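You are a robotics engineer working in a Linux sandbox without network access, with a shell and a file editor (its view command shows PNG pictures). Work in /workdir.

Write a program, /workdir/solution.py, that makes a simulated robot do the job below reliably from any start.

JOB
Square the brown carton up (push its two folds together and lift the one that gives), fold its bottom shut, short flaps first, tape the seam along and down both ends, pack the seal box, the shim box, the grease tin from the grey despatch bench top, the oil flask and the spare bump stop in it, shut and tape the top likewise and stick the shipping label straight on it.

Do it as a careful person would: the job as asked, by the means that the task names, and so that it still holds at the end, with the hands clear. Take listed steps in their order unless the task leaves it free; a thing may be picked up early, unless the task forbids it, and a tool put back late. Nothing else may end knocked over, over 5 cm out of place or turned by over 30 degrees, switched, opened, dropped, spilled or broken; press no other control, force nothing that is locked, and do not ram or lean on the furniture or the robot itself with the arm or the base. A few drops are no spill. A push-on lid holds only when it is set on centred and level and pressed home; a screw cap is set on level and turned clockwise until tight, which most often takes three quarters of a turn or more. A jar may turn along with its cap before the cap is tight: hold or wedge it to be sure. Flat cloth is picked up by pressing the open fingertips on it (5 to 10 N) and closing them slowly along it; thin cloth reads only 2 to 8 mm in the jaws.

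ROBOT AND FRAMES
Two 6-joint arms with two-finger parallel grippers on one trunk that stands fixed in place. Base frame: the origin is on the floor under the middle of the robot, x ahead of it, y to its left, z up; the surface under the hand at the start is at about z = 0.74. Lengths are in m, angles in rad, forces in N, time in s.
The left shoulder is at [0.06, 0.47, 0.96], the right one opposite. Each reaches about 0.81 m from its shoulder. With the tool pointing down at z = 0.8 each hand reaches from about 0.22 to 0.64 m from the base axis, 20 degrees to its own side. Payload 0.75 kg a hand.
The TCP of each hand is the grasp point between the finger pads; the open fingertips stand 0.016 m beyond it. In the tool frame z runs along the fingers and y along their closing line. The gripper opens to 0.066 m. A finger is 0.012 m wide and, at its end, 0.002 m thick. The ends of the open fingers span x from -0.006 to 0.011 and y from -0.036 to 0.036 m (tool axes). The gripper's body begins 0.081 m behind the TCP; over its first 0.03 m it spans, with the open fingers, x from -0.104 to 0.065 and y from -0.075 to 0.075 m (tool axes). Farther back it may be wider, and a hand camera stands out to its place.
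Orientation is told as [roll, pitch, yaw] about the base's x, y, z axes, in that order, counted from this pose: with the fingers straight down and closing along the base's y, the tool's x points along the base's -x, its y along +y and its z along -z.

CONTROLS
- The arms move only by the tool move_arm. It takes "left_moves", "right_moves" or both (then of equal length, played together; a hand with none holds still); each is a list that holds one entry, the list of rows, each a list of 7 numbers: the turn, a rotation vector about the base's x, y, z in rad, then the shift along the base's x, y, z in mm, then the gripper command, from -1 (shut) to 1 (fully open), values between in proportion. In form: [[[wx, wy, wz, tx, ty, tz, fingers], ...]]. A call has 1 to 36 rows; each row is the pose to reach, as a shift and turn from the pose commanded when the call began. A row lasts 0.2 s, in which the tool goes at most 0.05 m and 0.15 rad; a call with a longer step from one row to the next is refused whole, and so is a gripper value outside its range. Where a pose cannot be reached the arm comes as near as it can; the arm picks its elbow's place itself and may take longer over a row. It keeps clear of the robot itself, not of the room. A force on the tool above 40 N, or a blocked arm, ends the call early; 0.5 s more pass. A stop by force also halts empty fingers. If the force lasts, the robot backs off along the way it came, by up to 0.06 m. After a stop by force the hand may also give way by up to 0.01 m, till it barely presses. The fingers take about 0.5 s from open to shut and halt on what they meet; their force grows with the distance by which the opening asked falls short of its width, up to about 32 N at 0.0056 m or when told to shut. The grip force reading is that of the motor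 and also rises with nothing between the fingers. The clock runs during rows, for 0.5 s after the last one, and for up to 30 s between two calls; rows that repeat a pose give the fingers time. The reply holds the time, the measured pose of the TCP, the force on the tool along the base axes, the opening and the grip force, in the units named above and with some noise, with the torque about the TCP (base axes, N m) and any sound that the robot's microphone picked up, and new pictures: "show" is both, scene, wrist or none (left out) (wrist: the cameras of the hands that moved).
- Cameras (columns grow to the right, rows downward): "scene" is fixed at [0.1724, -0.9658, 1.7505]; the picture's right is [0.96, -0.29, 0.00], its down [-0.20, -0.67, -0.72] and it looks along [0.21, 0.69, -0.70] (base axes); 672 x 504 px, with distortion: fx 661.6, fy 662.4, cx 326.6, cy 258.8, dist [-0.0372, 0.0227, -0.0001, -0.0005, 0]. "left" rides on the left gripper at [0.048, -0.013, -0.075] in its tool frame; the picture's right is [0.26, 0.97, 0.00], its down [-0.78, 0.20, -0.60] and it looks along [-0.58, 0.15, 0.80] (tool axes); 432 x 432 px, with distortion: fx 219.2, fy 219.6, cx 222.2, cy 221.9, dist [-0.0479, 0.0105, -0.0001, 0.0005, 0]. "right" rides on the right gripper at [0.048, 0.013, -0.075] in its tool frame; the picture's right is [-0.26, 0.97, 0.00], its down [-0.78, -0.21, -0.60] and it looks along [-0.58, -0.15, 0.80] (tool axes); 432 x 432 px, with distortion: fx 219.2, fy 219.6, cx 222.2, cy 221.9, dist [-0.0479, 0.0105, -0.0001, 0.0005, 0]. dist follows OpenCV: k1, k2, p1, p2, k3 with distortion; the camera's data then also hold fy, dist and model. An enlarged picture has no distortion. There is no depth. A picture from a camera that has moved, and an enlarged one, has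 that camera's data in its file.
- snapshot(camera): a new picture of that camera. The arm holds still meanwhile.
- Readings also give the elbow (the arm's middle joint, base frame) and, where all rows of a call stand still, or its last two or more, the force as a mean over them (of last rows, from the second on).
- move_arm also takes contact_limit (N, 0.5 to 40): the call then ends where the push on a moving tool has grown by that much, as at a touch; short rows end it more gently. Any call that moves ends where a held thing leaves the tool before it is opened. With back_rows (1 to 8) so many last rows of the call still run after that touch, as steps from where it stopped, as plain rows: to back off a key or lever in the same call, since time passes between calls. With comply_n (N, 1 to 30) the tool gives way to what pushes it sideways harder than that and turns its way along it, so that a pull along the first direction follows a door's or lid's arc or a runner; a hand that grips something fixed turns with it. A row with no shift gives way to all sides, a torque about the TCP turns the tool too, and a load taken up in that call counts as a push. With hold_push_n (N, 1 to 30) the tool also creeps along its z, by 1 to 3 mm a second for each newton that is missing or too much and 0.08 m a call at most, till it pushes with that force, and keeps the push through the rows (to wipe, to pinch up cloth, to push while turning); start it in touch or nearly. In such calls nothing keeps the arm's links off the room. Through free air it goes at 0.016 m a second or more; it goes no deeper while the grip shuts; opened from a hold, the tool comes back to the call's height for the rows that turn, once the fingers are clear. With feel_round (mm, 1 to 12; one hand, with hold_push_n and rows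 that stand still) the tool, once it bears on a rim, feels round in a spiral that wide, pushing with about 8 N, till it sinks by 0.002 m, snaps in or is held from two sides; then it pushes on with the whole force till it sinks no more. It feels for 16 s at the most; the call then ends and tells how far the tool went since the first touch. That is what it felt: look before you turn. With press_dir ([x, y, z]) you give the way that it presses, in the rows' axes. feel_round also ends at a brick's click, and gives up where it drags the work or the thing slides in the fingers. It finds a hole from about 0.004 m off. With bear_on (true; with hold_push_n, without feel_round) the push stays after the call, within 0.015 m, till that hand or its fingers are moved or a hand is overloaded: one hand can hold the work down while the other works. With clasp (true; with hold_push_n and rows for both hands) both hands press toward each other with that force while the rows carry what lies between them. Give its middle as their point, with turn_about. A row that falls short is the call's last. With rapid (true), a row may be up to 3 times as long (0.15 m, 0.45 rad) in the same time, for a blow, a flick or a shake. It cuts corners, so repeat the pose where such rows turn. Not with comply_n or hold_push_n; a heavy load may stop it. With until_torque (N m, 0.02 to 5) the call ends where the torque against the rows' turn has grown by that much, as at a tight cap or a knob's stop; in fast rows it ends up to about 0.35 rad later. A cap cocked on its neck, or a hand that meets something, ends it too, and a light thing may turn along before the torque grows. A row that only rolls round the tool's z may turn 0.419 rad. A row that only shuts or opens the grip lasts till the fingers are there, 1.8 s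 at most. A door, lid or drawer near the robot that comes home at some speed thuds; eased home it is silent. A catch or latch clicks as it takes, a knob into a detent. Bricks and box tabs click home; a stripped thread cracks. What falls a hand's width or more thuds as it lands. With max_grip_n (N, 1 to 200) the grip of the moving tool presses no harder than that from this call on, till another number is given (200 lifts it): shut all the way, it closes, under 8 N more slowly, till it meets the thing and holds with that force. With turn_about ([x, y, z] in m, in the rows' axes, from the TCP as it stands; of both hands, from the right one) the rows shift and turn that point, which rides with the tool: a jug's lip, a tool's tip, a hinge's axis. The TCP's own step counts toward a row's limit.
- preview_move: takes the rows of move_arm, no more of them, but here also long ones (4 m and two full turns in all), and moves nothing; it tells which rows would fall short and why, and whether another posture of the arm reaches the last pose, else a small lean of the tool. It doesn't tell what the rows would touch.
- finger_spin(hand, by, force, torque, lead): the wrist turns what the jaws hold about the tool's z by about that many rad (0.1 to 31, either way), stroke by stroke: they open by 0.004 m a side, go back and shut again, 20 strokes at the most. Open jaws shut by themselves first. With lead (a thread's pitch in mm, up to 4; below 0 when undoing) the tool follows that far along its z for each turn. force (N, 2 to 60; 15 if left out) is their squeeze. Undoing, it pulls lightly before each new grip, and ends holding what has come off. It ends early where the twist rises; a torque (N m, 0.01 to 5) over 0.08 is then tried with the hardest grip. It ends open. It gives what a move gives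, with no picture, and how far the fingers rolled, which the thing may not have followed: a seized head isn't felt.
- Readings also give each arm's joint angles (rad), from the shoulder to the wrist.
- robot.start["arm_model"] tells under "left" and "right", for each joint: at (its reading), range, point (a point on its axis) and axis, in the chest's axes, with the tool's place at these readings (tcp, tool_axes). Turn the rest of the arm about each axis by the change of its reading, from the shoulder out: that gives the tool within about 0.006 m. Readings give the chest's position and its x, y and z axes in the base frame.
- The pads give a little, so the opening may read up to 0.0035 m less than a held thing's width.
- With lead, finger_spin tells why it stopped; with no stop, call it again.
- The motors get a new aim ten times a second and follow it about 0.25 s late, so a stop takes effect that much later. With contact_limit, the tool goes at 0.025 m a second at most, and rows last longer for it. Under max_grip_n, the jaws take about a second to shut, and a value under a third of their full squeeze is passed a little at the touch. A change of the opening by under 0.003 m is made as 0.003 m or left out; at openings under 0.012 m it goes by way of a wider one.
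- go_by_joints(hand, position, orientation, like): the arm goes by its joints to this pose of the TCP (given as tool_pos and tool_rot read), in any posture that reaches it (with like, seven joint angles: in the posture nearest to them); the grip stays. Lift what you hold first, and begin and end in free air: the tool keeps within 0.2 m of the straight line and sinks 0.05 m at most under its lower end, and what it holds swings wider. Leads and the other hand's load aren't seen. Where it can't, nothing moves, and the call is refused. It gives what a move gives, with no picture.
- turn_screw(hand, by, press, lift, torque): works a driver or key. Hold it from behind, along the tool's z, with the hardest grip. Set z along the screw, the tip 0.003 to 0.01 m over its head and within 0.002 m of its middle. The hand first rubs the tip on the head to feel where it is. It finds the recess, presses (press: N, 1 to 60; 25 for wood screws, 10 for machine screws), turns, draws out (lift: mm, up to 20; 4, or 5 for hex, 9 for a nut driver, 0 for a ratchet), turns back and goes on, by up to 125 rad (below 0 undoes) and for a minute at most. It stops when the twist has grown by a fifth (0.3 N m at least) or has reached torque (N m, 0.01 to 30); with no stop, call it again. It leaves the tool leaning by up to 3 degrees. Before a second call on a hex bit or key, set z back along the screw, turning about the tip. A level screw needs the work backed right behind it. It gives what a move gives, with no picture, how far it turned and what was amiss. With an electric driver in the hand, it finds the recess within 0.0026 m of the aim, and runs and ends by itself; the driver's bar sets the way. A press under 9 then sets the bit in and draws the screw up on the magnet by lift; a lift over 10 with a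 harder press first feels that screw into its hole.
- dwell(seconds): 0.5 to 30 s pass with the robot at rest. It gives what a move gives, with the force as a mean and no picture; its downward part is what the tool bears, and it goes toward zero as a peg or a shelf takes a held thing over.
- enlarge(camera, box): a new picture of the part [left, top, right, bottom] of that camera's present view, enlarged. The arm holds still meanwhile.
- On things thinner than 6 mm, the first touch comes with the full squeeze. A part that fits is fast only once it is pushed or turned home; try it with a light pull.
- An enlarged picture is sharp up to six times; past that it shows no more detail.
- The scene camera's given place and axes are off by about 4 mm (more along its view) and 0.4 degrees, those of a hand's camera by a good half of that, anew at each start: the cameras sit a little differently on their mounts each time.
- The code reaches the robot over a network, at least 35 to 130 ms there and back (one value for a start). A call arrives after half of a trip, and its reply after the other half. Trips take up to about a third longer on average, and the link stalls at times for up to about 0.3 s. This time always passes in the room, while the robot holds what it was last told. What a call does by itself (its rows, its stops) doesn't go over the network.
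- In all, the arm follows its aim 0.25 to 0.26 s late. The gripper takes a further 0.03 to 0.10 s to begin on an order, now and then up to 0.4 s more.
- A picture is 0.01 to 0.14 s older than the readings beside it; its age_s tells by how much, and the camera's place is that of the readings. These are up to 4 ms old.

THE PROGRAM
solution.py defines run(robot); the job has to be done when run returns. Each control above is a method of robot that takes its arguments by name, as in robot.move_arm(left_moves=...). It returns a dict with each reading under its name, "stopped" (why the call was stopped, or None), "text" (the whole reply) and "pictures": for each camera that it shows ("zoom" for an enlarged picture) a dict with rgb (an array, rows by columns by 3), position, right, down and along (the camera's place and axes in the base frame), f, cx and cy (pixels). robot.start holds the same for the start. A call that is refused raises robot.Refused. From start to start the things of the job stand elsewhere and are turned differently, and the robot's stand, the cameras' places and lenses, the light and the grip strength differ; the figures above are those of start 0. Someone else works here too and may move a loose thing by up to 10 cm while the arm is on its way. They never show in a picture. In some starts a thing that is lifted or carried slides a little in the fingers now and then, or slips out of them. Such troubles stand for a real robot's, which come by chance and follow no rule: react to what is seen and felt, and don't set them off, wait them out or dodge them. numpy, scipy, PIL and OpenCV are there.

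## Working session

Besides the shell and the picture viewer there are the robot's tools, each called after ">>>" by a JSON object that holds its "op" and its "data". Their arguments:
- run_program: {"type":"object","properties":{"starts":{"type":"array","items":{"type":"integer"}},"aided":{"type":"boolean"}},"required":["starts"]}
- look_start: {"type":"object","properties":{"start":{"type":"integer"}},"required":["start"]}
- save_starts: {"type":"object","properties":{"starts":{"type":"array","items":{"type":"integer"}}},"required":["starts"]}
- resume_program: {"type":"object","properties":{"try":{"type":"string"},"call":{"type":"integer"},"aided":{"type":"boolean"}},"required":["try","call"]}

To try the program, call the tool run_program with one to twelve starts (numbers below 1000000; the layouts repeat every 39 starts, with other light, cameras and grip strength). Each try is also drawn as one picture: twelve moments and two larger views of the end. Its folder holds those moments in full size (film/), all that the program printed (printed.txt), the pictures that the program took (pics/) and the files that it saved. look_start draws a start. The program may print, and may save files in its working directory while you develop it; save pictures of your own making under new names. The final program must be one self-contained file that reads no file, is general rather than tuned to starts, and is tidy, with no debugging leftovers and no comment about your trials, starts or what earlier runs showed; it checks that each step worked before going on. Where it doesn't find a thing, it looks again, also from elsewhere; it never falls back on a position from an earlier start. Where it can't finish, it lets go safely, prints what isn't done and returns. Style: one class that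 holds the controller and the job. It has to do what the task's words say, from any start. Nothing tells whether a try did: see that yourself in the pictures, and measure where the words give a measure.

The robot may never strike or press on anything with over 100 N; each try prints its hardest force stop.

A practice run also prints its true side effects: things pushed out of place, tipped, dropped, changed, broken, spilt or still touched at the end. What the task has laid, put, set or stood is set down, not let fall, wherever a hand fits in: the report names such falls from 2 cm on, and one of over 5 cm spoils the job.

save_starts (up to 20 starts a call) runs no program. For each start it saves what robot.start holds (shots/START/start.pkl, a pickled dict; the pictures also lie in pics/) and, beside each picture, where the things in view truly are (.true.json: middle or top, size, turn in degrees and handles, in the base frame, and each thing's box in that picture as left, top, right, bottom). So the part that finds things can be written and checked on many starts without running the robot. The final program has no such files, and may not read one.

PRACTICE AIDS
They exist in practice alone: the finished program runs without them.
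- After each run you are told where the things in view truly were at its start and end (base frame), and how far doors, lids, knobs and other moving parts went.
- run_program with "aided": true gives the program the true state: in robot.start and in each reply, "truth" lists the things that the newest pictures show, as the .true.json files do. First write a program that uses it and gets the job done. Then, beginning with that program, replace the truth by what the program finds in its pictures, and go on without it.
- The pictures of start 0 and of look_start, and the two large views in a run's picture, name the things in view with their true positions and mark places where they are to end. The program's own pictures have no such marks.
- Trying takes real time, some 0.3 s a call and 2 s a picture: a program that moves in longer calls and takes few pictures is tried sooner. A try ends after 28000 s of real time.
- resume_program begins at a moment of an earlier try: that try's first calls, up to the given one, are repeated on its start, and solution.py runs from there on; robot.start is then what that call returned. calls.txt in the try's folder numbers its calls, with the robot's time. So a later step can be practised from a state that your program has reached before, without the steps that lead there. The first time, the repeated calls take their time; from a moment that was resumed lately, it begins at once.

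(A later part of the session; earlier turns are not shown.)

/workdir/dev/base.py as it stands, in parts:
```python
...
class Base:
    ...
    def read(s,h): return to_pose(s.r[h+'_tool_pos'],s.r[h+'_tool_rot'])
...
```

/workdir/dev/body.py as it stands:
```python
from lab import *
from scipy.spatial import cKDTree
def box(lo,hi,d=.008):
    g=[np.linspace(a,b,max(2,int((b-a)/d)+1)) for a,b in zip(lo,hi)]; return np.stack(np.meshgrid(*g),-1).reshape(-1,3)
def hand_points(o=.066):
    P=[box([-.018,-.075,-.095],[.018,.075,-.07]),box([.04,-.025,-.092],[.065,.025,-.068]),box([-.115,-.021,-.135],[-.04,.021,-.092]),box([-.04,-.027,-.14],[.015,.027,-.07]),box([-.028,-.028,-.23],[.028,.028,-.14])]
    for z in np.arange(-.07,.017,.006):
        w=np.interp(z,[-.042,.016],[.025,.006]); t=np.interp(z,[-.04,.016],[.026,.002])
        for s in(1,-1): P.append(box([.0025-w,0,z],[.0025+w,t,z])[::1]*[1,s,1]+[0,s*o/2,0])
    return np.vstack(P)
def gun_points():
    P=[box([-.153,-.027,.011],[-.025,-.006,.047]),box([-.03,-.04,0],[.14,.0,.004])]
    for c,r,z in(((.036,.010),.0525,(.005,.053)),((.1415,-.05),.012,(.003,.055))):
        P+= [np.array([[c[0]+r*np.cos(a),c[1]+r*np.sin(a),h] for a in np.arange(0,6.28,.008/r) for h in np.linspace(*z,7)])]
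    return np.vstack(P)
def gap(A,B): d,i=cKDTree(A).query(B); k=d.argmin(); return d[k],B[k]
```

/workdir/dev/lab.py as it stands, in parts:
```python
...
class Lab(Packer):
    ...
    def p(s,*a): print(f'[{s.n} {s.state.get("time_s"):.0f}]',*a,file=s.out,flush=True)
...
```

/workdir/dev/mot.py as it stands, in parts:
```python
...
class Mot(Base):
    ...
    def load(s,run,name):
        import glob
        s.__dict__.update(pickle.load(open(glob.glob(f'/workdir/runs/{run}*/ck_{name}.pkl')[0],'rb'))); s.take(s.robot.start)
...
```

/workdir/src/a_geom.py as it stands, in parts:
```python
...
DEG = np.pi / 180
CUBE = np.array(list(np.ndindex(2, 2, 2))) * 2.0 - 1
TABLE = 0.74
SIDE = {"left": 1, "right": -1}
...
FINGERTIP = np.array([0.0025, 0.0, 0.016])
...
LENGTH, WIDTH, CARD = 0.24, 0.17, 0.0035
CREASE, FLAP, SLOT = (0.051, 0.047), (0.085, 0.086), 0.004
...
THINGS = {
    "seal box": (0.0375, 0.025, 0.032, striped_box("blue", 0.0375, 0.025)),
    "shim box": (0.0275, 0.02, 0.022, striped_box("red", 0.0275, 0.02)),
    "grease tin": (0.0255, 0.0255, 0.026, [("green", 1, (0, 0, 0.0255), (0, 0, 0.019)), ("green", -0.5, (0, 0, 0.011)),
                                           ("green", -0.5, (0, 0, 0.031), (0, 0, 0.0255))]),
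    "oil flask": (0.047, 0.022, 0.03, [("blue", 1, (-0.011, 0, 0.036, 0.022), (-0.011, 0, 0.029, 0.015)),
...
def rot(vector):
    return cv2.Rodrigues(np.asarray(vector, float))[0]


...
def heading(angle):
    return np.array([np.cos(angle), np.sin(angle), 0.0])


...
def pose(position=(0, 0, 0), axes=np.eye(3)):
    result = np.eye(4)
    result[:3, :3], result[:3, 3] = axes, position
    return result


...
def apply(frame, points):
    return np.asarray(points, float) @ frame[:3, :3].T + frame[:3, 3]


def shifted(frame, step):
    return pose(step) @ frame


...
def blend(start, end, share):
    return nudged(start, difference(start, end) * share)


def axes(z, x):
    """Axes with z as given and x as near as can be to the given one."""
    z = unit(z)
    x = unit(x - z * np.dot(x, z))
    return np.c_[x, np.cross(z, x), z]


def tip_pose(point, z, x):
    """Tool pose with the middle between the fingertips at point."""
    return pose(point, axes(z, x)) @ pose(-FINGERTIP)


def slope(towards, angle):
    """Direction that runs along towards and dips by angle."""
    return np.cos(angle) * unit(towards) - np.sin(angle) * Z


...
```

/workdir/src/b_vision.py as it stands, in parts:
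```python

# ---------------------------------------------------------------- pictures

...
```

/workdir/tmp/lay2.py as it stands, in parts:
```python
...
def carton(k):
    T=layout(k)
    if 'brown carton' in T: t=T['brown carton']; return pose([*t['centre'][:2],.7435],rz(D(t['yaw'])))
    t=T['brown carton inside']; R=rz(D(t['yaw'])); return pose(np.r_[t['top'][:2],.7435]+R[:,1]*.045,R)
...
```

View /workdir/tmp/m1.png

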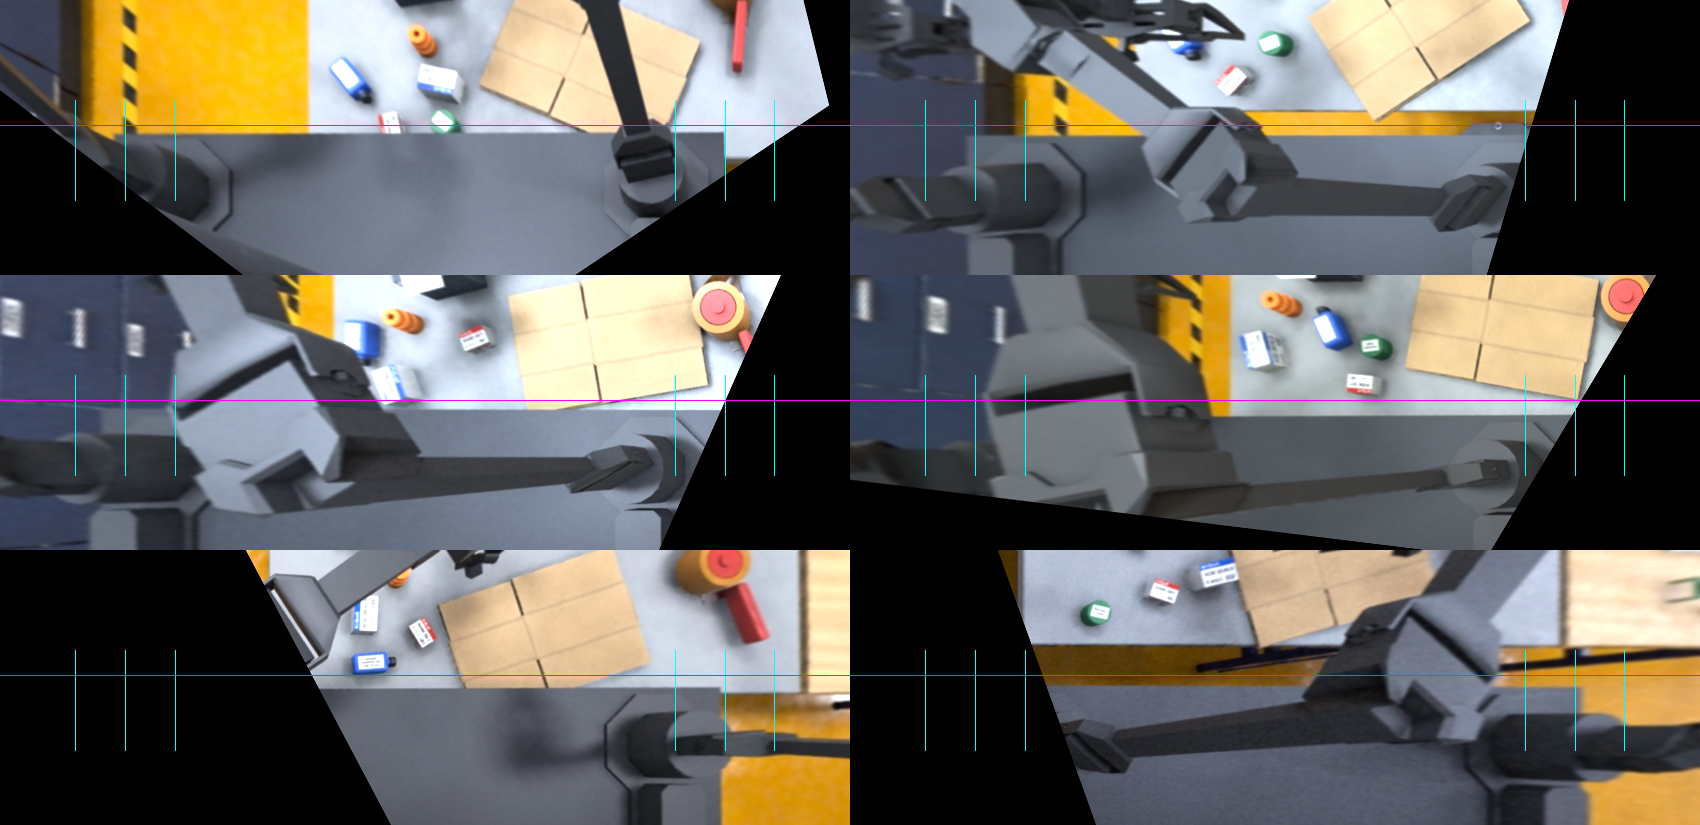

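```bash
cd /workdir; cat > tmp/t2.py <<'E'
import sys; sys.path.insert(0,'/workdir/dev')
from body import *
for f in sorted(glob.glob('/workdir/runs/0[34]*/ck_gun.pkl')):
    d=pickle.load(open(f,'rb')); g=d['grasp']; print(f[-28:],g[:3,3],g[:3,2],np.degrees(np.arctan2(g[0,2],-g[2,2])),d['state']['right_opening'])
def P(x,y,z,lean,tilt):
    R=rot(X*tilt*DEG)@axes(slope(X,(90-lean)*DEG),-X); return pose([x,y,z],R)@pose(-FINGERTIP)
def gaps(pts):
    m=pts[:,2]<.195; p=pts[m]
    return np.array([.12+p[:,0].min(),.12-p[:,0].max(),.085+p[:,1].min(),.085-p[:,1].max()]) if m.any() else np.ones(4)
for name,x,y in(('oil flask',-.012,.04),('grease tin',.078,.035),('seal box',-.04,-.038),('spare bump stop',.028,-.04),('shim box',.083,-.035)):
    l,w,h=THINGS[name][:3]; H=hand_points(2*w+.008); H=np.r_[H,box([-.045,-.045,-.3],[.045,.045,-.23])]; res=[]
    for lean in range(-10,50,4):
        for tilt in np.sign(y)*np.arange(10,38,2):
            z=.0075+h/2*np.cos(tilt*DEG)+w*abs(np.sin(tilt*DEG))+.003
            g=np.min([gaps(apply(P(x,y,z+dz,lean,tilt),H)) for dz in np.arange(0,.2,.02)],axis=0); res.append((round(g.min(),3),-abs(tilt),lean,g.round(3)))
    res.sort(key=lambda r:r[:2],reverse=True); print(name,x,y); [print('   ',r) for r in res[:3]]
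E
python3 tmp/t2.py
```

```text
/runs/030_start21/ck_gun.pkl [-0.05  -0.017  0.023] [ 0.612  0.013 -0.791] 37.73823769711801 0.0217
/runs/032_start21/ck_gun.pkl [-0.042 -0.016  0.023] [ 0.795 -0.013 -0.606] 52.66059145801851 0.0217
/runs/035_start21/ck_gun.pkl [-0.045 -0.016  0.021] [ 0.779  0.011 -0.627] 51.18607583215037 0.0217
oil flask -0.012 0.04
    (np.float64(0.011), np.float64(-24.0), 2, array([0.042, 0.018, 0.011, 0.011]))
    (np.float64(0.011), np.float64(-24.0), 6, array([0.035, 0.026, 0.011, 0.011]))
    (np.float64(0.01), np.float64(-24.0), 10, array([0.028, 0.035, 0.011, 0.01 ]))
grease tin 0.078 0.035
    (np.float64(0.004), np.float64(-22.0), 34, array([0.02 , 0.005, 0.006, 0.004]))
    (np.float64(0.001), np.float64(-20.0), 34, array([0.02 , 0.005, 0.013, 0.001]))
    (np.float64(-0.001), np.float64(-24.0), 34, array([ 0.015,  0.005, -0.001,  0.007]))
seal box -0.04 -0.038
    (np.float64(0.009), np.float64(-22.0), -6, array([0.027, 0.027, 0.009, 0.012]))
    (np.float64(0.009), np.float64(-22.0), -2, array([0.02 , 0.037, 0.009, 0.012]))
    (np.float64(0.009), np.float64(-22.0), 2, array([0.014, 0.046, 0.009, 0.012]))
spare bump stop 0.028 -0.04
    (np.float64(0.009), np.float64(-26.0), 18, array([0.055, 0.014, 0.011, 0.009]))
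    (np.float64(0.009), np.float64(-26.0), 22, array([0.044, 0.024, 0.01 , 0.009]))
    (np.float64(0.008), np.float64(-24.0), 18, array([0.055, 0.014, 0.008, 0.011]))
shim box 0.083 -0.035
    (np.float64(-0.0), np.float64(-20.0), 34, array([ 0.025, -0.   ,  0.001,  0.011]))
    (np.float64(-0.0), np.float64(-22.0), 34, array([ 0.02 , -0.   ,  0.004,  0.005]))
    (np.float64(-0.001), np.float64(-20.0), 38, array([ 0.002,  0.011, -0.001,  0.012]))
```

```bash
cd /workdir; python3 - <<'E'
s=open('tmp/t2.py').read()
a=s.index("for f in sorted"); b=s.index("def P(")
s=s[:a]+s[b:]
s=s.replace("(('oil flask',-.012,.04),('grease tin',.078,.035),('seal box',-.04,-.038),('spare bump stop',.028,-.04),('shim box',.083,-.035))","(('oil flask',0,.04),('grease tin',.082,.012),('seal box',-.035,-.04),('spare bump stop',.034,-.04),('shim box',-.083,.014))")
s=s.replace("range(-10,50,4)","range(-34,50,3)").replace("np.arange(10,38,2)","np.arange(2,32,2)").replace("res.append((round(g.min(),3),-abs(tilt),lean,g.round(3)))","res.append((float(round(g.min(),3)),-abs(int(tilt)),lean,g.round(3),float(apply(P(x,y,z,lean,tilt),H[H[:,2]<-.06])[:,2].min().round(3))))")
open('tmp/t2.py','w').write(s)
E
python3 tmp/t2.py
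```

```text
oil flask 0 0.04
    (0.011, -24, 5, array([0.048, 0.012, 0.011, 0.011]), 0.08)
    (0.01, -24, 8, array([0.043, 0.019, 0.011, 0.01 ]), 0.078)
    (0.01, -24, 11, array([0.038, 0.025, 0.011, 0.01 ]), 0.077)
grease tin 0.082 0.012
    (0.007, -8, 38, array([0.012, 0.012, 0.009, 0.007]), 0.051)
    (0.006, -10, 38, array([0.012, 0.012, 0.006, 0.009]), 0.051)
    (0.004, -6, 35, array([0.054, 0.004, 0.012, 0.005]), 0.056)
seal box -0.035 -0.04
    (0.011, -24, -4, array([0.029, 0.027, 0.011, 0.011]), 0.082)
    (0.011, -24, -1, array([0.024, 0.035, 0.011, 0.011]), 0.083)
    (0.011, -24, 2, array([0.019, 0.041, 0.011, 0.011]), 0.083)
spare bump stop 0.034 -0.04
    (0.009, -26, 20, array([0.058, 0.013, 0.011, 0.009]), 0.073)
    (0.009, -26, 23, array([0.047, 0.02 , 0.01 , 0.009]), 0.071)
    (0.008, -26, 26, array([0.034, 0.028, 0.008, 0.01 ]), 0.069)
shim box -0.083 0.014
    (0.008, -10, -34, array([0.032, 0.021, 0.008, 0.008]), 0.045)
    (0.007, -8, -22, array([0.011, 0.037, 0.01 , 0.007]), 0.077)
    (0.007, -10, -31, array([0.027, 0.025, 0.007, 0.008]), 0.053)
```

```bash
cd /workdir; cut -c1-200 runs/030_start21/log.txt | head -75
```

```text
[3 7] down L [0.371 0.078 0.756] e[ 1. -2. -0.] F[-5  6  4] o0.0661 R [ 0.371 -0.382  0.76 ] e[ 1. -1.  1.] F[-3  0  4] o0.0661
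[4 9] push L [0.375 0.066 0.755] e[5. 8. 0.] F[-9 16  8] o0.0661 R [ 0.376 -0.37   0.759] e[  6. -13.   0.] F[  5 -11  -6] o0.0661
[5 9]  C [ 0.37  -0.151  0.747] x [-0.01 -1.    0.  ] z [-1.    0.01  0.  ] th2 b[? ? ? 0] t[0 -0 0 0]
[6 10] L [0.378 0.069 0.756] e[ 8. 10.  0.] F[ 6  0 -4] o0.0661 R [ 0.376 -0.365  0.772] e[  6. -15.  -1.] F[  5 -10  -8] o0.0661
[7 10] 6 C [ 0.375 -0.147  0.752] x [-0.01 -1.    0.02] z [-1.    0.01  0.  ] th4 b[? ? ? 0] t[0 -0 0 0]
[8 11] L [0.38  0.071 0.756] e[10. 11.  1.] F[ 5  2 -2] o0.0661 R [ 0.377 -0.36   0.79 ] e[  7. -17.  -1.] F[  5 -11  -8] o0.0661
[9 11] 12 C [ 0.376 -0.144  0.761] x [-0.01 -1.   -0.  ] z [-1.    0.01  0.  ] th12 b[? ? ? 0] t[0 -0 0 0]
[10 13] L [0.38  0.072 0.756] e[10. 12.  0.] F[ 4  2 -3] o0.0661 R [ 0.378 -0.353  0.814] e[  8. -16.   1.] F[  6 -10  -5] o0.0661
[11 13] 20 C [ 0.376 -0.14   0.774] x [-0.02 -1.    0.  ] z [-1.    0.02  0.  ] th20 b[? ? ? 0] t[0 -0 0 0]
[12 14] L [0.381 0.072 0.756] e[11. 13.  0.] F[ 4  2 -4] o0.0661 R [ 0.377 -0.339  0.843] e[  7. -15.   2.] F[-1 -9 -2] o0.0661
[13 14] 30 C [ 0.376 -0.133  0.788] x [-0.02 -1.   -0.  ] z [-1.    0.02  0.  ] th31 b[? ? 0 0] t[0 -0 0 0]
[14 16] L [0.38  0.071 0.756] e[10. 10.  1.] F[ 8 -2 -4] o0.0661 R [ 0.374 -0.314  0.877] e[ 4. -7.  1.] F[ 0 -4 -4] o0.0661
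[15 16] 45 C [ 0.377 -0.122  0.807] x [-0.01 -1.   -0.01] z [-1.    0.01  0.  ] th47 b[? ? 0 0] t[0 -0 0 0]
[16 18] L [0.379 0.069 0.756] e[9. 6. 2.] F[4 1 0] o0.0661 R [ 0.375 -0.28   0.905] e[ 5. -5.  2.] F[ 0 -4 -2] o0.0661
[17 18] 60 C [ 0.376 -0.107  0.821] x [-0.01 -1.   -0.02] z [-1.    0.01 -0.  ] th63 b[? ? 0 0] t[0 -0 0 0]
[18 20] L [0.378 0.066 0.757] e[8. 3. 4.] F[ 3 -1 12] o0.0661 R [ 0.374 -0.238  0.923] e[ 4. -4.  3.] F[ 2 -2 -3] o0.0661
[19 20] 75 C [ 0.375 -0.088  0.831] x [-0.01 -1.   -0.04] z [-1.    0.01 -0.  ] th80 b[? -0 0 0] t[? -0 ? 0]
[22 24] released C [ 0.375 -0.147  0.773] x [-0.   -1.   -0.03] z [-1.  0.  0.] th20 b[0 ? ? 0] t[-0 ? ? 0]
[25 30] hooked L [0.374 0.071 0.758] e[4. 1. 4.] F[ 4 -1 -4] o0.0661 R [ 0.377 -0.314  0.808] e[ 5. -7.  1.] F[-7 -6  4] o0.0661
[26 30]  C [ 0.376 -0.144  0.775] x [ 0.   -1.   -0.04] z [-1. -0. -0.] th21 b[? -0 0 0] t[? -0 0 ?]
[27 34] L [0.377 0.075 0.758] e[7. 5. 3.] F[ 3  2 -3] o0.0661 R [ 0.381 -0.139  0.919] e[ 8.  2. 12.] F[-6 -7 10] o0.0661
[28 34] 92 C [ 0.379 -0.049  0.832] x [ 0.01 -1.   -0.04] z [-1.   -0.01  0.  ] th102 b[? -0 ? 0] t[? -0 0 0]
[29 36] L [0.371 0.212 0.935] e[1. 0. 1.] F[ 1 -1 -6] o0.0661 R [ 0.38  -0.138  0.916] e[8. 3. 9.] F[-3 -3  6] o0.0661
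[30 36] alone C [ 0.378 -0.048  0.828] x [ 0.01 -1.    0.  ] z [-1.   -0.01 -0.  ] th100 b[? -0 0 0] t[? -0 0 ?]
[31 40] L [0.372 0.212 0.937] e[ 2. -0.  2.] F[ 1 -1 -5] o0.0661 R [ 0.384 -0.031  0.875] e[12. -5. 22.] F[-14 -23  24] o0.0661
[32 40] 137 C [0.386 0.027 0.804] x [-0.02 -1.    0.  ] z [-1.    0.02 -0.  ] th135 b[0 -0 0 ?] t[? -0 -10 ?]
[35 44] free C [ 0.377 -0.055  0.827] x [-0.07 -1.   -0.  ] z [-1.    0.07  0.  ] th78 b[? -0 0 0] t[? -0 -1 ?]
[36 45] CK squared 36
[39 52] text ['stopped in row 3 (right hand): the force on the tool passed its limit at 45 N (the readings are from after the stop); the commanded pose is now the measured one']
[40 54] clasp L [0.373 0.09  0.856] e[ 4. -3.  3.] F[-3  7 -2] o0.0661 R [ 0.353 -0.193  0.878] e[3. 4. 1.] F[-4 -6  3] o0.0661
[41 58] L [0.424 0.081 0.923] e[10.  1.  9.] F[-5  8  4] o0.0661 R [ 0.4   -0.195  0.916] e[ 4. -1.  2.] F[-6 -6  3] o0.0661
[42 58] stood C [ 0.372 -0.053  0.9  ] x [-0.2  -0.98 -0.02] z [-0.01 -0.02  1.  ] th100 b[? -0 0 0] t[? -0 ? 3]
[43 60] L [0.424 0.082 0.902] e[10.  2. 10.] F[-5  8  3] o0.0661 R [ 0.401 -0.195  0.895] e[ 5. -1.  3.] F[-7 -5  4] o0.0661
[44 60] down C [ 0.373 -0.053  0.88 ] x [-0.19 -0.98 -0.02] z [-0.01 -0.02  1.  ] th100 b[? -0 0 0] t[? -0 ? 3]
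[45 61] L [0.418 0.101 0.903] e[ 2. -6. 11.] F[ 7 -5 -7] o0.0661 R [ 0.396 -0.216  0.896] e[2. 5. 3.] F[ 6  1 -8] o0.0661
[47 62] stood C [ 0.37  -0.054  0.876] x [-0.17 -0.99 -0.  ] z [-0. -0.  1.] th96 b[1 -0 0 0] t[? ? ? 3]
[48 64] CK stood 48
[52 74] clasp L [0.396 0.079 0.916] e[4. 2. 0.] F[-7  8  1] o0.0661 R [ 0.351 -0.186  0.914] e[ 3. -0. -2.] F[-7 -8  2] o0.0661
[53 76] L [ 0.234 -0.025  0.929] e[ -6. -13.  -1.] F[-5 13 -1] o0.0661 R [ 0.457 -0.177  0.93 ] e[ 7.  1. -0.] F[-10  -8  -1] o0.0661
[54 76] carried C [ 0.347 -0.098  0.876] x [ 0.78 -0.63  0.  ] z [-0.  0.  1.] th90 b[1 -0 0 0] t[? -0 ? 3]
[55 78] L [ 0.233 -0.027  0.911] e[ -7. -14.  -4.] F[-4  5  3] o0.0661 R [ 0.456 -0.177  0.913] e[ 6.  0. -1.] F[ 7 -2  4] o0.0661
[56 78] down C [ 0.347 -0.098  0.876] x [ 0.78 -0.62 -0.  ] z [-0. -0.  1.] th90 b[1 -0 ? 0] t[? -0 ? 3]
[57 79] L [ 0.224 -0.01   0.915] e[  6. -14.   0.] F[  2 -12  -3] o0.0661 R [ 0.465 -0.18   0.915] e[-6. 14.  0.] F[-14  -6  -2] o0.0661
[59 81] carried C [ 0.345 -0.095  0.876] x [ 0.79 -0.61  0.  ] z [-0.  0.  1.] th89 b[1 -0 0 0] t[? -0 ? ?]
[60 82] CK placed 60
[63 91] L [ 0.264 -0.043  0.987] e[-10.  -3.   3.] F[-6  8  0] o0.0661 R [ 0.427 -0.16   0.986] e[ 12. -11.   2.] F[17  6  4] o0.0661
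[64 91] short 45 C [ 0.346 -0.095  0.876] x [ 0.8 -0.6  0. ] z [-0.  0.  1.] th88 b[1 34 0 38] t[? -0 ? ?]
[65 93] L [ 0.284 -0.057  0.948] e[-7. -3.  5.] F[-1 -3  8] o0.0658 R [ 0.406 -0.141  0.946] e[ 8. -6.  3.] F[4 0 8] o0.0658
[66 93] short 90 C [ 0.345 -0.093  0.876] x [ 0.79 -0.61  0.  ] z [-0.  0.  1.] th88 b[1 85 0 81] t[? -0 ? ?]
[67 94] L [ 0.284 -0.056  0.924] e[-5. -4.  5.] F[ 0 -4  7] o0.0658 R [ 0.404 -0.139  0.923] e[ 4. -2.  4.] F[2 1 8] o0.0661
[68 94] short 115 C [ 0.346 -0.092  0.876] x [ 0.79 -0.61  0.  ] z [-0.  0.  1.] th88 b[1 111 0 107] t[? -0 ? ?]
[69 95] L [ 0.285 -0.047  0.908] e[ 4. -1.  8.] F[  6 -13   1] o0.0661 R [ 0.404 -0.137  0.901] e[-4.  7.  1.] F[0 2 6] o0.0661
[70 95] short 137 C [ 0.347 -0.092  0.876] x [ 0.79 -0.61  0.  ] z [-0. -0.  1.] th89 b[1 128 ? 125] t[? -0 ? 3]
[71 97] L [ 0.285 -0.045  0.905] e[ 6. -1.  8.] F[  6 -13   2] o0.0661 R [ 0.405 -0.139  0.897] e[-5.  7. -0.] F[-6 -3  4] o0.0661
[72 97]  C [ 0.347 -0.092  0.876] x [ 0.79 -0.61 -0.  ] z [ 0. -0.  1.] th89 b[1 132 ? 128] t[? -0 ? 3]
[75 101] shorts C [ 0.347 -0.092  0.876] x [ 0.79 -0.61  0.  ] z [-0.  0.  1.] th89 b[1 73 0 70] t[? -0 ? ?]
[76 102] CK shorts 76
[79 110] L [ 0.366 -0.027  0.998] e[25. 16.  2.] F[-3 18 -1] o0.0661 R [ 0.344 -0.178  0.993] e[ 2. -5. -2.] F[ -9 -13  -1] o0.0658
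[80 110] long 30 C [ 0.379 -0.088  0.876] x [ 0.88 -0.47 -0.  ] z [ 0. -0.  1.] th90 b[7 73 8 70] t[-0 ? ? ?]
[81 112] L [ 0.391 -0.023  0.996] e[65. 39. 16.] F[ 0 28  8] o0.0661 R [ 0.358 -0.168  0.967] e[  1. -15.  -7.] F[-18 -24   4] o0.0658
[82 112] long 60 C [ 0.399 -0.081  0.876] x [ 0.86 -0.52 -0.  ] z [ 0. -0.  1.] th90 b[7 73 8 71] t[-2 ? ? ?]
[83 113] text ['stopped in row 4 (left hand): the arm was blocked (hand on something outside); the commanded pose is now the measured one']
[83 113] L [ 0.405 -0.019  0.991] e[0. 0. 0.] F[-4  9 -5] o0.0661 R [ 0.359 -0.167  0.944] e[0. 0. 0.] F[-1 -1 -5] o0.0661
[84 113] long 90 C [ 0.406 -0.08   0.877] x [ 0.84 -0.54 -0.  ] z [-0.   -0.01  1.  ] th90 b[2 73 3 70] t[-1 ? ? ?]
[85 117] text ['stopped in row 18 (left hand): the arm was blocked (hand on something outside); the commanded pose is now the measured one']
[85 117] L [ 0.411 -0.016  0.989] e[0. 0. 0.] F[-1  6 -3] o0.0661 R [ 0.365 -0.162  0.95 ] e[0. 0. 0.] F[-3 -3 -1] o0.0661
[86 117]  C [ 0.412 -0.077  0.876] x [ 0.84 -0.54 -0.  ] z [0. 0. 1.] th90 b[2 73 4 70] t[-1 ? ? ?]
[87 119] L [ 0.41  -0.018  0.989] e[-1. -1.  0.] F[-2  4 -1] o0.0661 R [ 0.328 -0.206  1.148] e[1. 1. 9.] F[ 1  2 -5] o0.0661
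[88 119] held C [ 0.41  -0.079  0.876] x [ 0.85 -0.53 -0.  ] z [-0. -0.  1.] th88 b[2 73 2 70] t[? ? 1 ?]
[89 120] CK longs 89
[93 128] grasp R [ 0.351 -0.52   0.765] e[-1. -2.  0.] F[-1  0  4] o0.0217
[97 136] up roller [0.166 0.001 0.119] slip [-1. -0. -2.  2. -2. -1.] L [ 0.41  -0.018  0.989] e[-2. -2.  0.] F[0 2 0] o0.0661 R [ 0.571 -0.17   1.189] e[-0.  4. -0.] F[-12  -4 -11] o0.0217
[98 137] CK gun 98
```

```bash
cd /workdir; cat > src/a_poses.py <<'E'
# ---------------------------------------------------------------- poses of the hands at work


def at_left_fold(fold, x, z, dip):
    """The left fingertips on the bench as a stop for the flat carton's left fold."""
    return fold @ tip_pose([x - 0.006 * np.sin(dip), 0, z + 0.006 * np.cos(dip)], slope(X, dip), X)


def at_right_fold(fold, corner, push, lift=0.0):
    """The right fingertips against the right fold, which has risen with the walls."""
    spot = [LENGTH + WIDTH * np.cos(corner) - push + 0.0044, 0, WIDTH * np.sin(corner) + lift + 0.0041]
    return fold @ tip_pose(spot, slope(-X, 47 * DEG), -Z)


def hooked(fold, corner, push=0.0, lift=0.0):
    """The right hand with one finger on either side of the risen fold."""
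    dip = 68 * DEG
    spot = np.array([LENGTH + WIDTH * np.cos(corner) - 0.066 / np.sin(dip) - push, 0, 2 * CARD + WIDTH * np.sin(corner) + lift])
    return fold @ tip_pose(spot + 0.033 * np.array([np.sin(dip), 0, -np.cos(dip)]), slope(-X, dip), -Y)


def at_end_wall(hand, carton, spot, tilt, gap=0.0):
    """Open fingertips on the hand's own end wall, in line with a spot inside the carton."""
    reach = LENGTH / 2 + CARD + gap + 0.006 * abs(np.sin(tilt))
    return carton @ tip_pose(spot - SIDE[hand] * reach * X, slope(SIDE[hand] * X, tilt), -Z)


def standing_up(tube):
    """The way of the lying carton onto its far flaps: the spot to hold it by, and its frames with the hands' tilts."""
    way = [(tube, 0.0)]
    for angle in np.linspace(0, np.pi / 2, 7):
        frame = tube @ pose(axes=rot(-X * angle))
        frame[2, 3] = TABLE + (WIDTH / 2 + CARD) * np.cos(angle) + ON_FLAPS * np.sin(angle)
        way.append((shifted(frame, 0.02 * Z), 0.0))
    return np.array([0, 0.028, 0.02]), way + [(frame, 0.0)]


def shifting(start, end, lift=0.015):
    """The way of the standing carton to another place."""
    frames = [start, *[shifted(blend(start, end, share), lift * Z) for share in np.linspace(0, 1, 5)], end]
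    return 0.025 * Z, [(frame, 56 * DEG) for frame in frames]


def turning_over(start, end):
    """The way of the carton from its open flaps onto its shut end, rolling in the air above its new place."""
    middle = pose([*end[:2, 3], 0.96], end[:3, :3])
    way = [(start, 56), (shifted(start, 0.02 * Z), 56), (blend(shifted(start, 0.02 * Z), middle, 0.5), 48)]
    for roll, tilt in zip(range(0, 181, 20), (38, 30, 20, 10, 0, -10, -18, -25, -30, -34)):
        way.append((middle @ pose(axes=rot(-X * roll * DEG)), tilt))
    way += [(shifted(end, rise * Z) @ pose(axes=rot(X * np.pi)), -34) for rise in (0.015, 0)]
    return -0.025 * Z, [(frame, tilt * DEG) for frame, tilt in way]


def on_flap(side, angle, radius, lean, press=0.0):
    """A spot on the outer face of an upper flap (0 to 3), and a tool's z and x there."""
    out, short = heading((side - 1) * np.pi / 2), side % 2
    z, x = -np.sin(lean) * out - np.cos(lean) * Z, np.sin(lean) * Z - np.cos(lean) * out
    run, face = np.cos(angle) * Z - np.sin(angle) * out, np.cos(angle) * out + np.sin(angle) * Z
    crease = out * (LENGTH if short else WIDTH) / 2 + Z * CREASE[short]
    return crease + radius * run + face * (CARD + 0.006 * abs(x @ face) - press), z, x


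def on_short_flap(hand, carton, degrees, press=0.0):
    radius = np.interp(degrees, [100, 150], [0.06, 0.068])
    return carton @ tip_pose(*on_flap(2 + SIDE[hand], degrees * DEG, radius, 18 * DEG, press))


def on_long_flap(hand, carton, degrees, press=0.0):
    """The shut right hand on its long flap; the open left hand on its own, and at last astride the seam."""
    angle = degrees * DEG
    if hand == "right":
        spot, z, _ = on_flap(0, angle, 0.056, 12 * DEG, press + 0.004 * np.cos(angle))
        return carton @ tip_pose(spot + 0.015 * X, rot(Y * 25 * DEG) @ z, -X)
    roll = rot(-X * np.interp(degrees, [0, 55, 90], [5, 25, 0]) * DEG)
    spot = on_flap(2, angle, 0.054, 0, press)[0] - 0.006 * np.cos(angle) * np.array([0, np.cos(angle), np.sin(angle)])
    return carton @ pose(spot - 0.015 * X - 0.033 * roll[:, 1], roll @ axes(slope(X, 42 * DEG), -Z)) @ pose(-FINGERTIP)


def beside_seam(carton, press):
    """The left hand on the shut carton, clear of the tape gun's track."""
    return carton @ tip_pose([-0.03, 0.064, ON_END + 0.003 - press], slope(-Y, 55 * DEG), -Y)


def gun_frame(carton, x, z, dip):
    """The tape gun in the seam's plane with its roller at x, z of the carton, pointing along the seam and dipping."""
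    return carton @ pose([x, 0, z], axes(-Y, slope(X, dip * DEG))) @ pose(-ROLLER)


def gun_grasp(lean, x=-0.042, z=0.025):
    """The tool across the handle, in the tape gun's frame."""
    return pose([x, -0.0165, z], axes(slope(X, (90 - lean) * DEG), X))


def hand_axes(lean, tilt):
    """A tool that points down, leans back about its closing line and tilts sideways (degrees)."""
    return rot(X * tilt * DEG) @ axes(slope(X, (90 - lean) * DEG), -X)


def in_slot(carton, name, held=None):
    """The tool pose that sets an item, held at that frame of the tool, down at its place in the carton."""
    x, y, lean, tilt = SLOTS[name]
    turn, half = hand_axes(lean, tilt), np.array(THINGS[name][:3]) * [1, 1, 0.5]
    held = pose(FINGERTIP, hand_axes(lean, 0).T) @ pose(-half[2] * Z) if held is None else held
    points = apply(held, CUBE * half + half[2] * Z) @ turn.T
    return carton @ pose([x - points[:, 0].mean(), y - turn[1] @ FINGERTIP, 0.003 - CREASE[1] - points[:, 2].min()], turn)


def at_label(label, back=0.0, up=0.0):
    """The left hand with a finger under and one over the edge of the label that overhangs its feeder."""
    return label @ tip_pose([-0.045 - back, 0, 0.075 + up], slope(X, 20 * DEG), Y)


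def laying_label(carton, x, z):
    return carton @ tip_pose([x, LABEL_Y, ON_END + z], slope(X, 25 * DEG), Y)


def dabbing(carton, x, y, z):
    """The shut right hand over a spot of the label."""
    return carton @ tip_pose([x, LABEL_Y + y, ON_END + z], slope([-0.3, 1, 0], 65 * DEG), X)


E
python3 - <<'E'
p='/workdir/src/a_geom.py'; s=open(p).read()
a=s.index('# ---------------------------------------------------------------- pictures')
tail=s[a:] if a>0 else ''
print(repr(tail[:200]))
E
tail -12 src/a_geom.py; head -8 src/b_vision.py
```

```text
            turns[k], halves[k] = [along, run, face], [size / 2 - SLOT, FLAP[short] / 2, CARD / 2]
    return apply(frame, middles), turns @ frame[:3, :3].T, halves


def lying(fold, corner):
    """The carton's frame when it lies on a long wall whose left fold is at this frame on the bench."""
    return fold @ pose([(LENGTH + WIDTH * np.cos(corner)) / 2, 0, CARD + WIDTH / 2 * np.sin(corner)], np.c_[X, Z, -Y])


def slid(frame, change):
    """The frame shifted over the bench by change[:2] and turned about the upright by change[2]."""
    return nudged(frame, np.r_[change[:2], 0, 0, 0, change[2]])


# ---------------------------------------------------------------- pictures


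def arm_foot(hand, errors):
    return shifted(turned(np.eye(4), errors[6:9], shoulder(hand)), errors[9:12])
Traceback (most recent call last):
  File "<stdin>", line 2, in <module>
ValueError: substring not found
```

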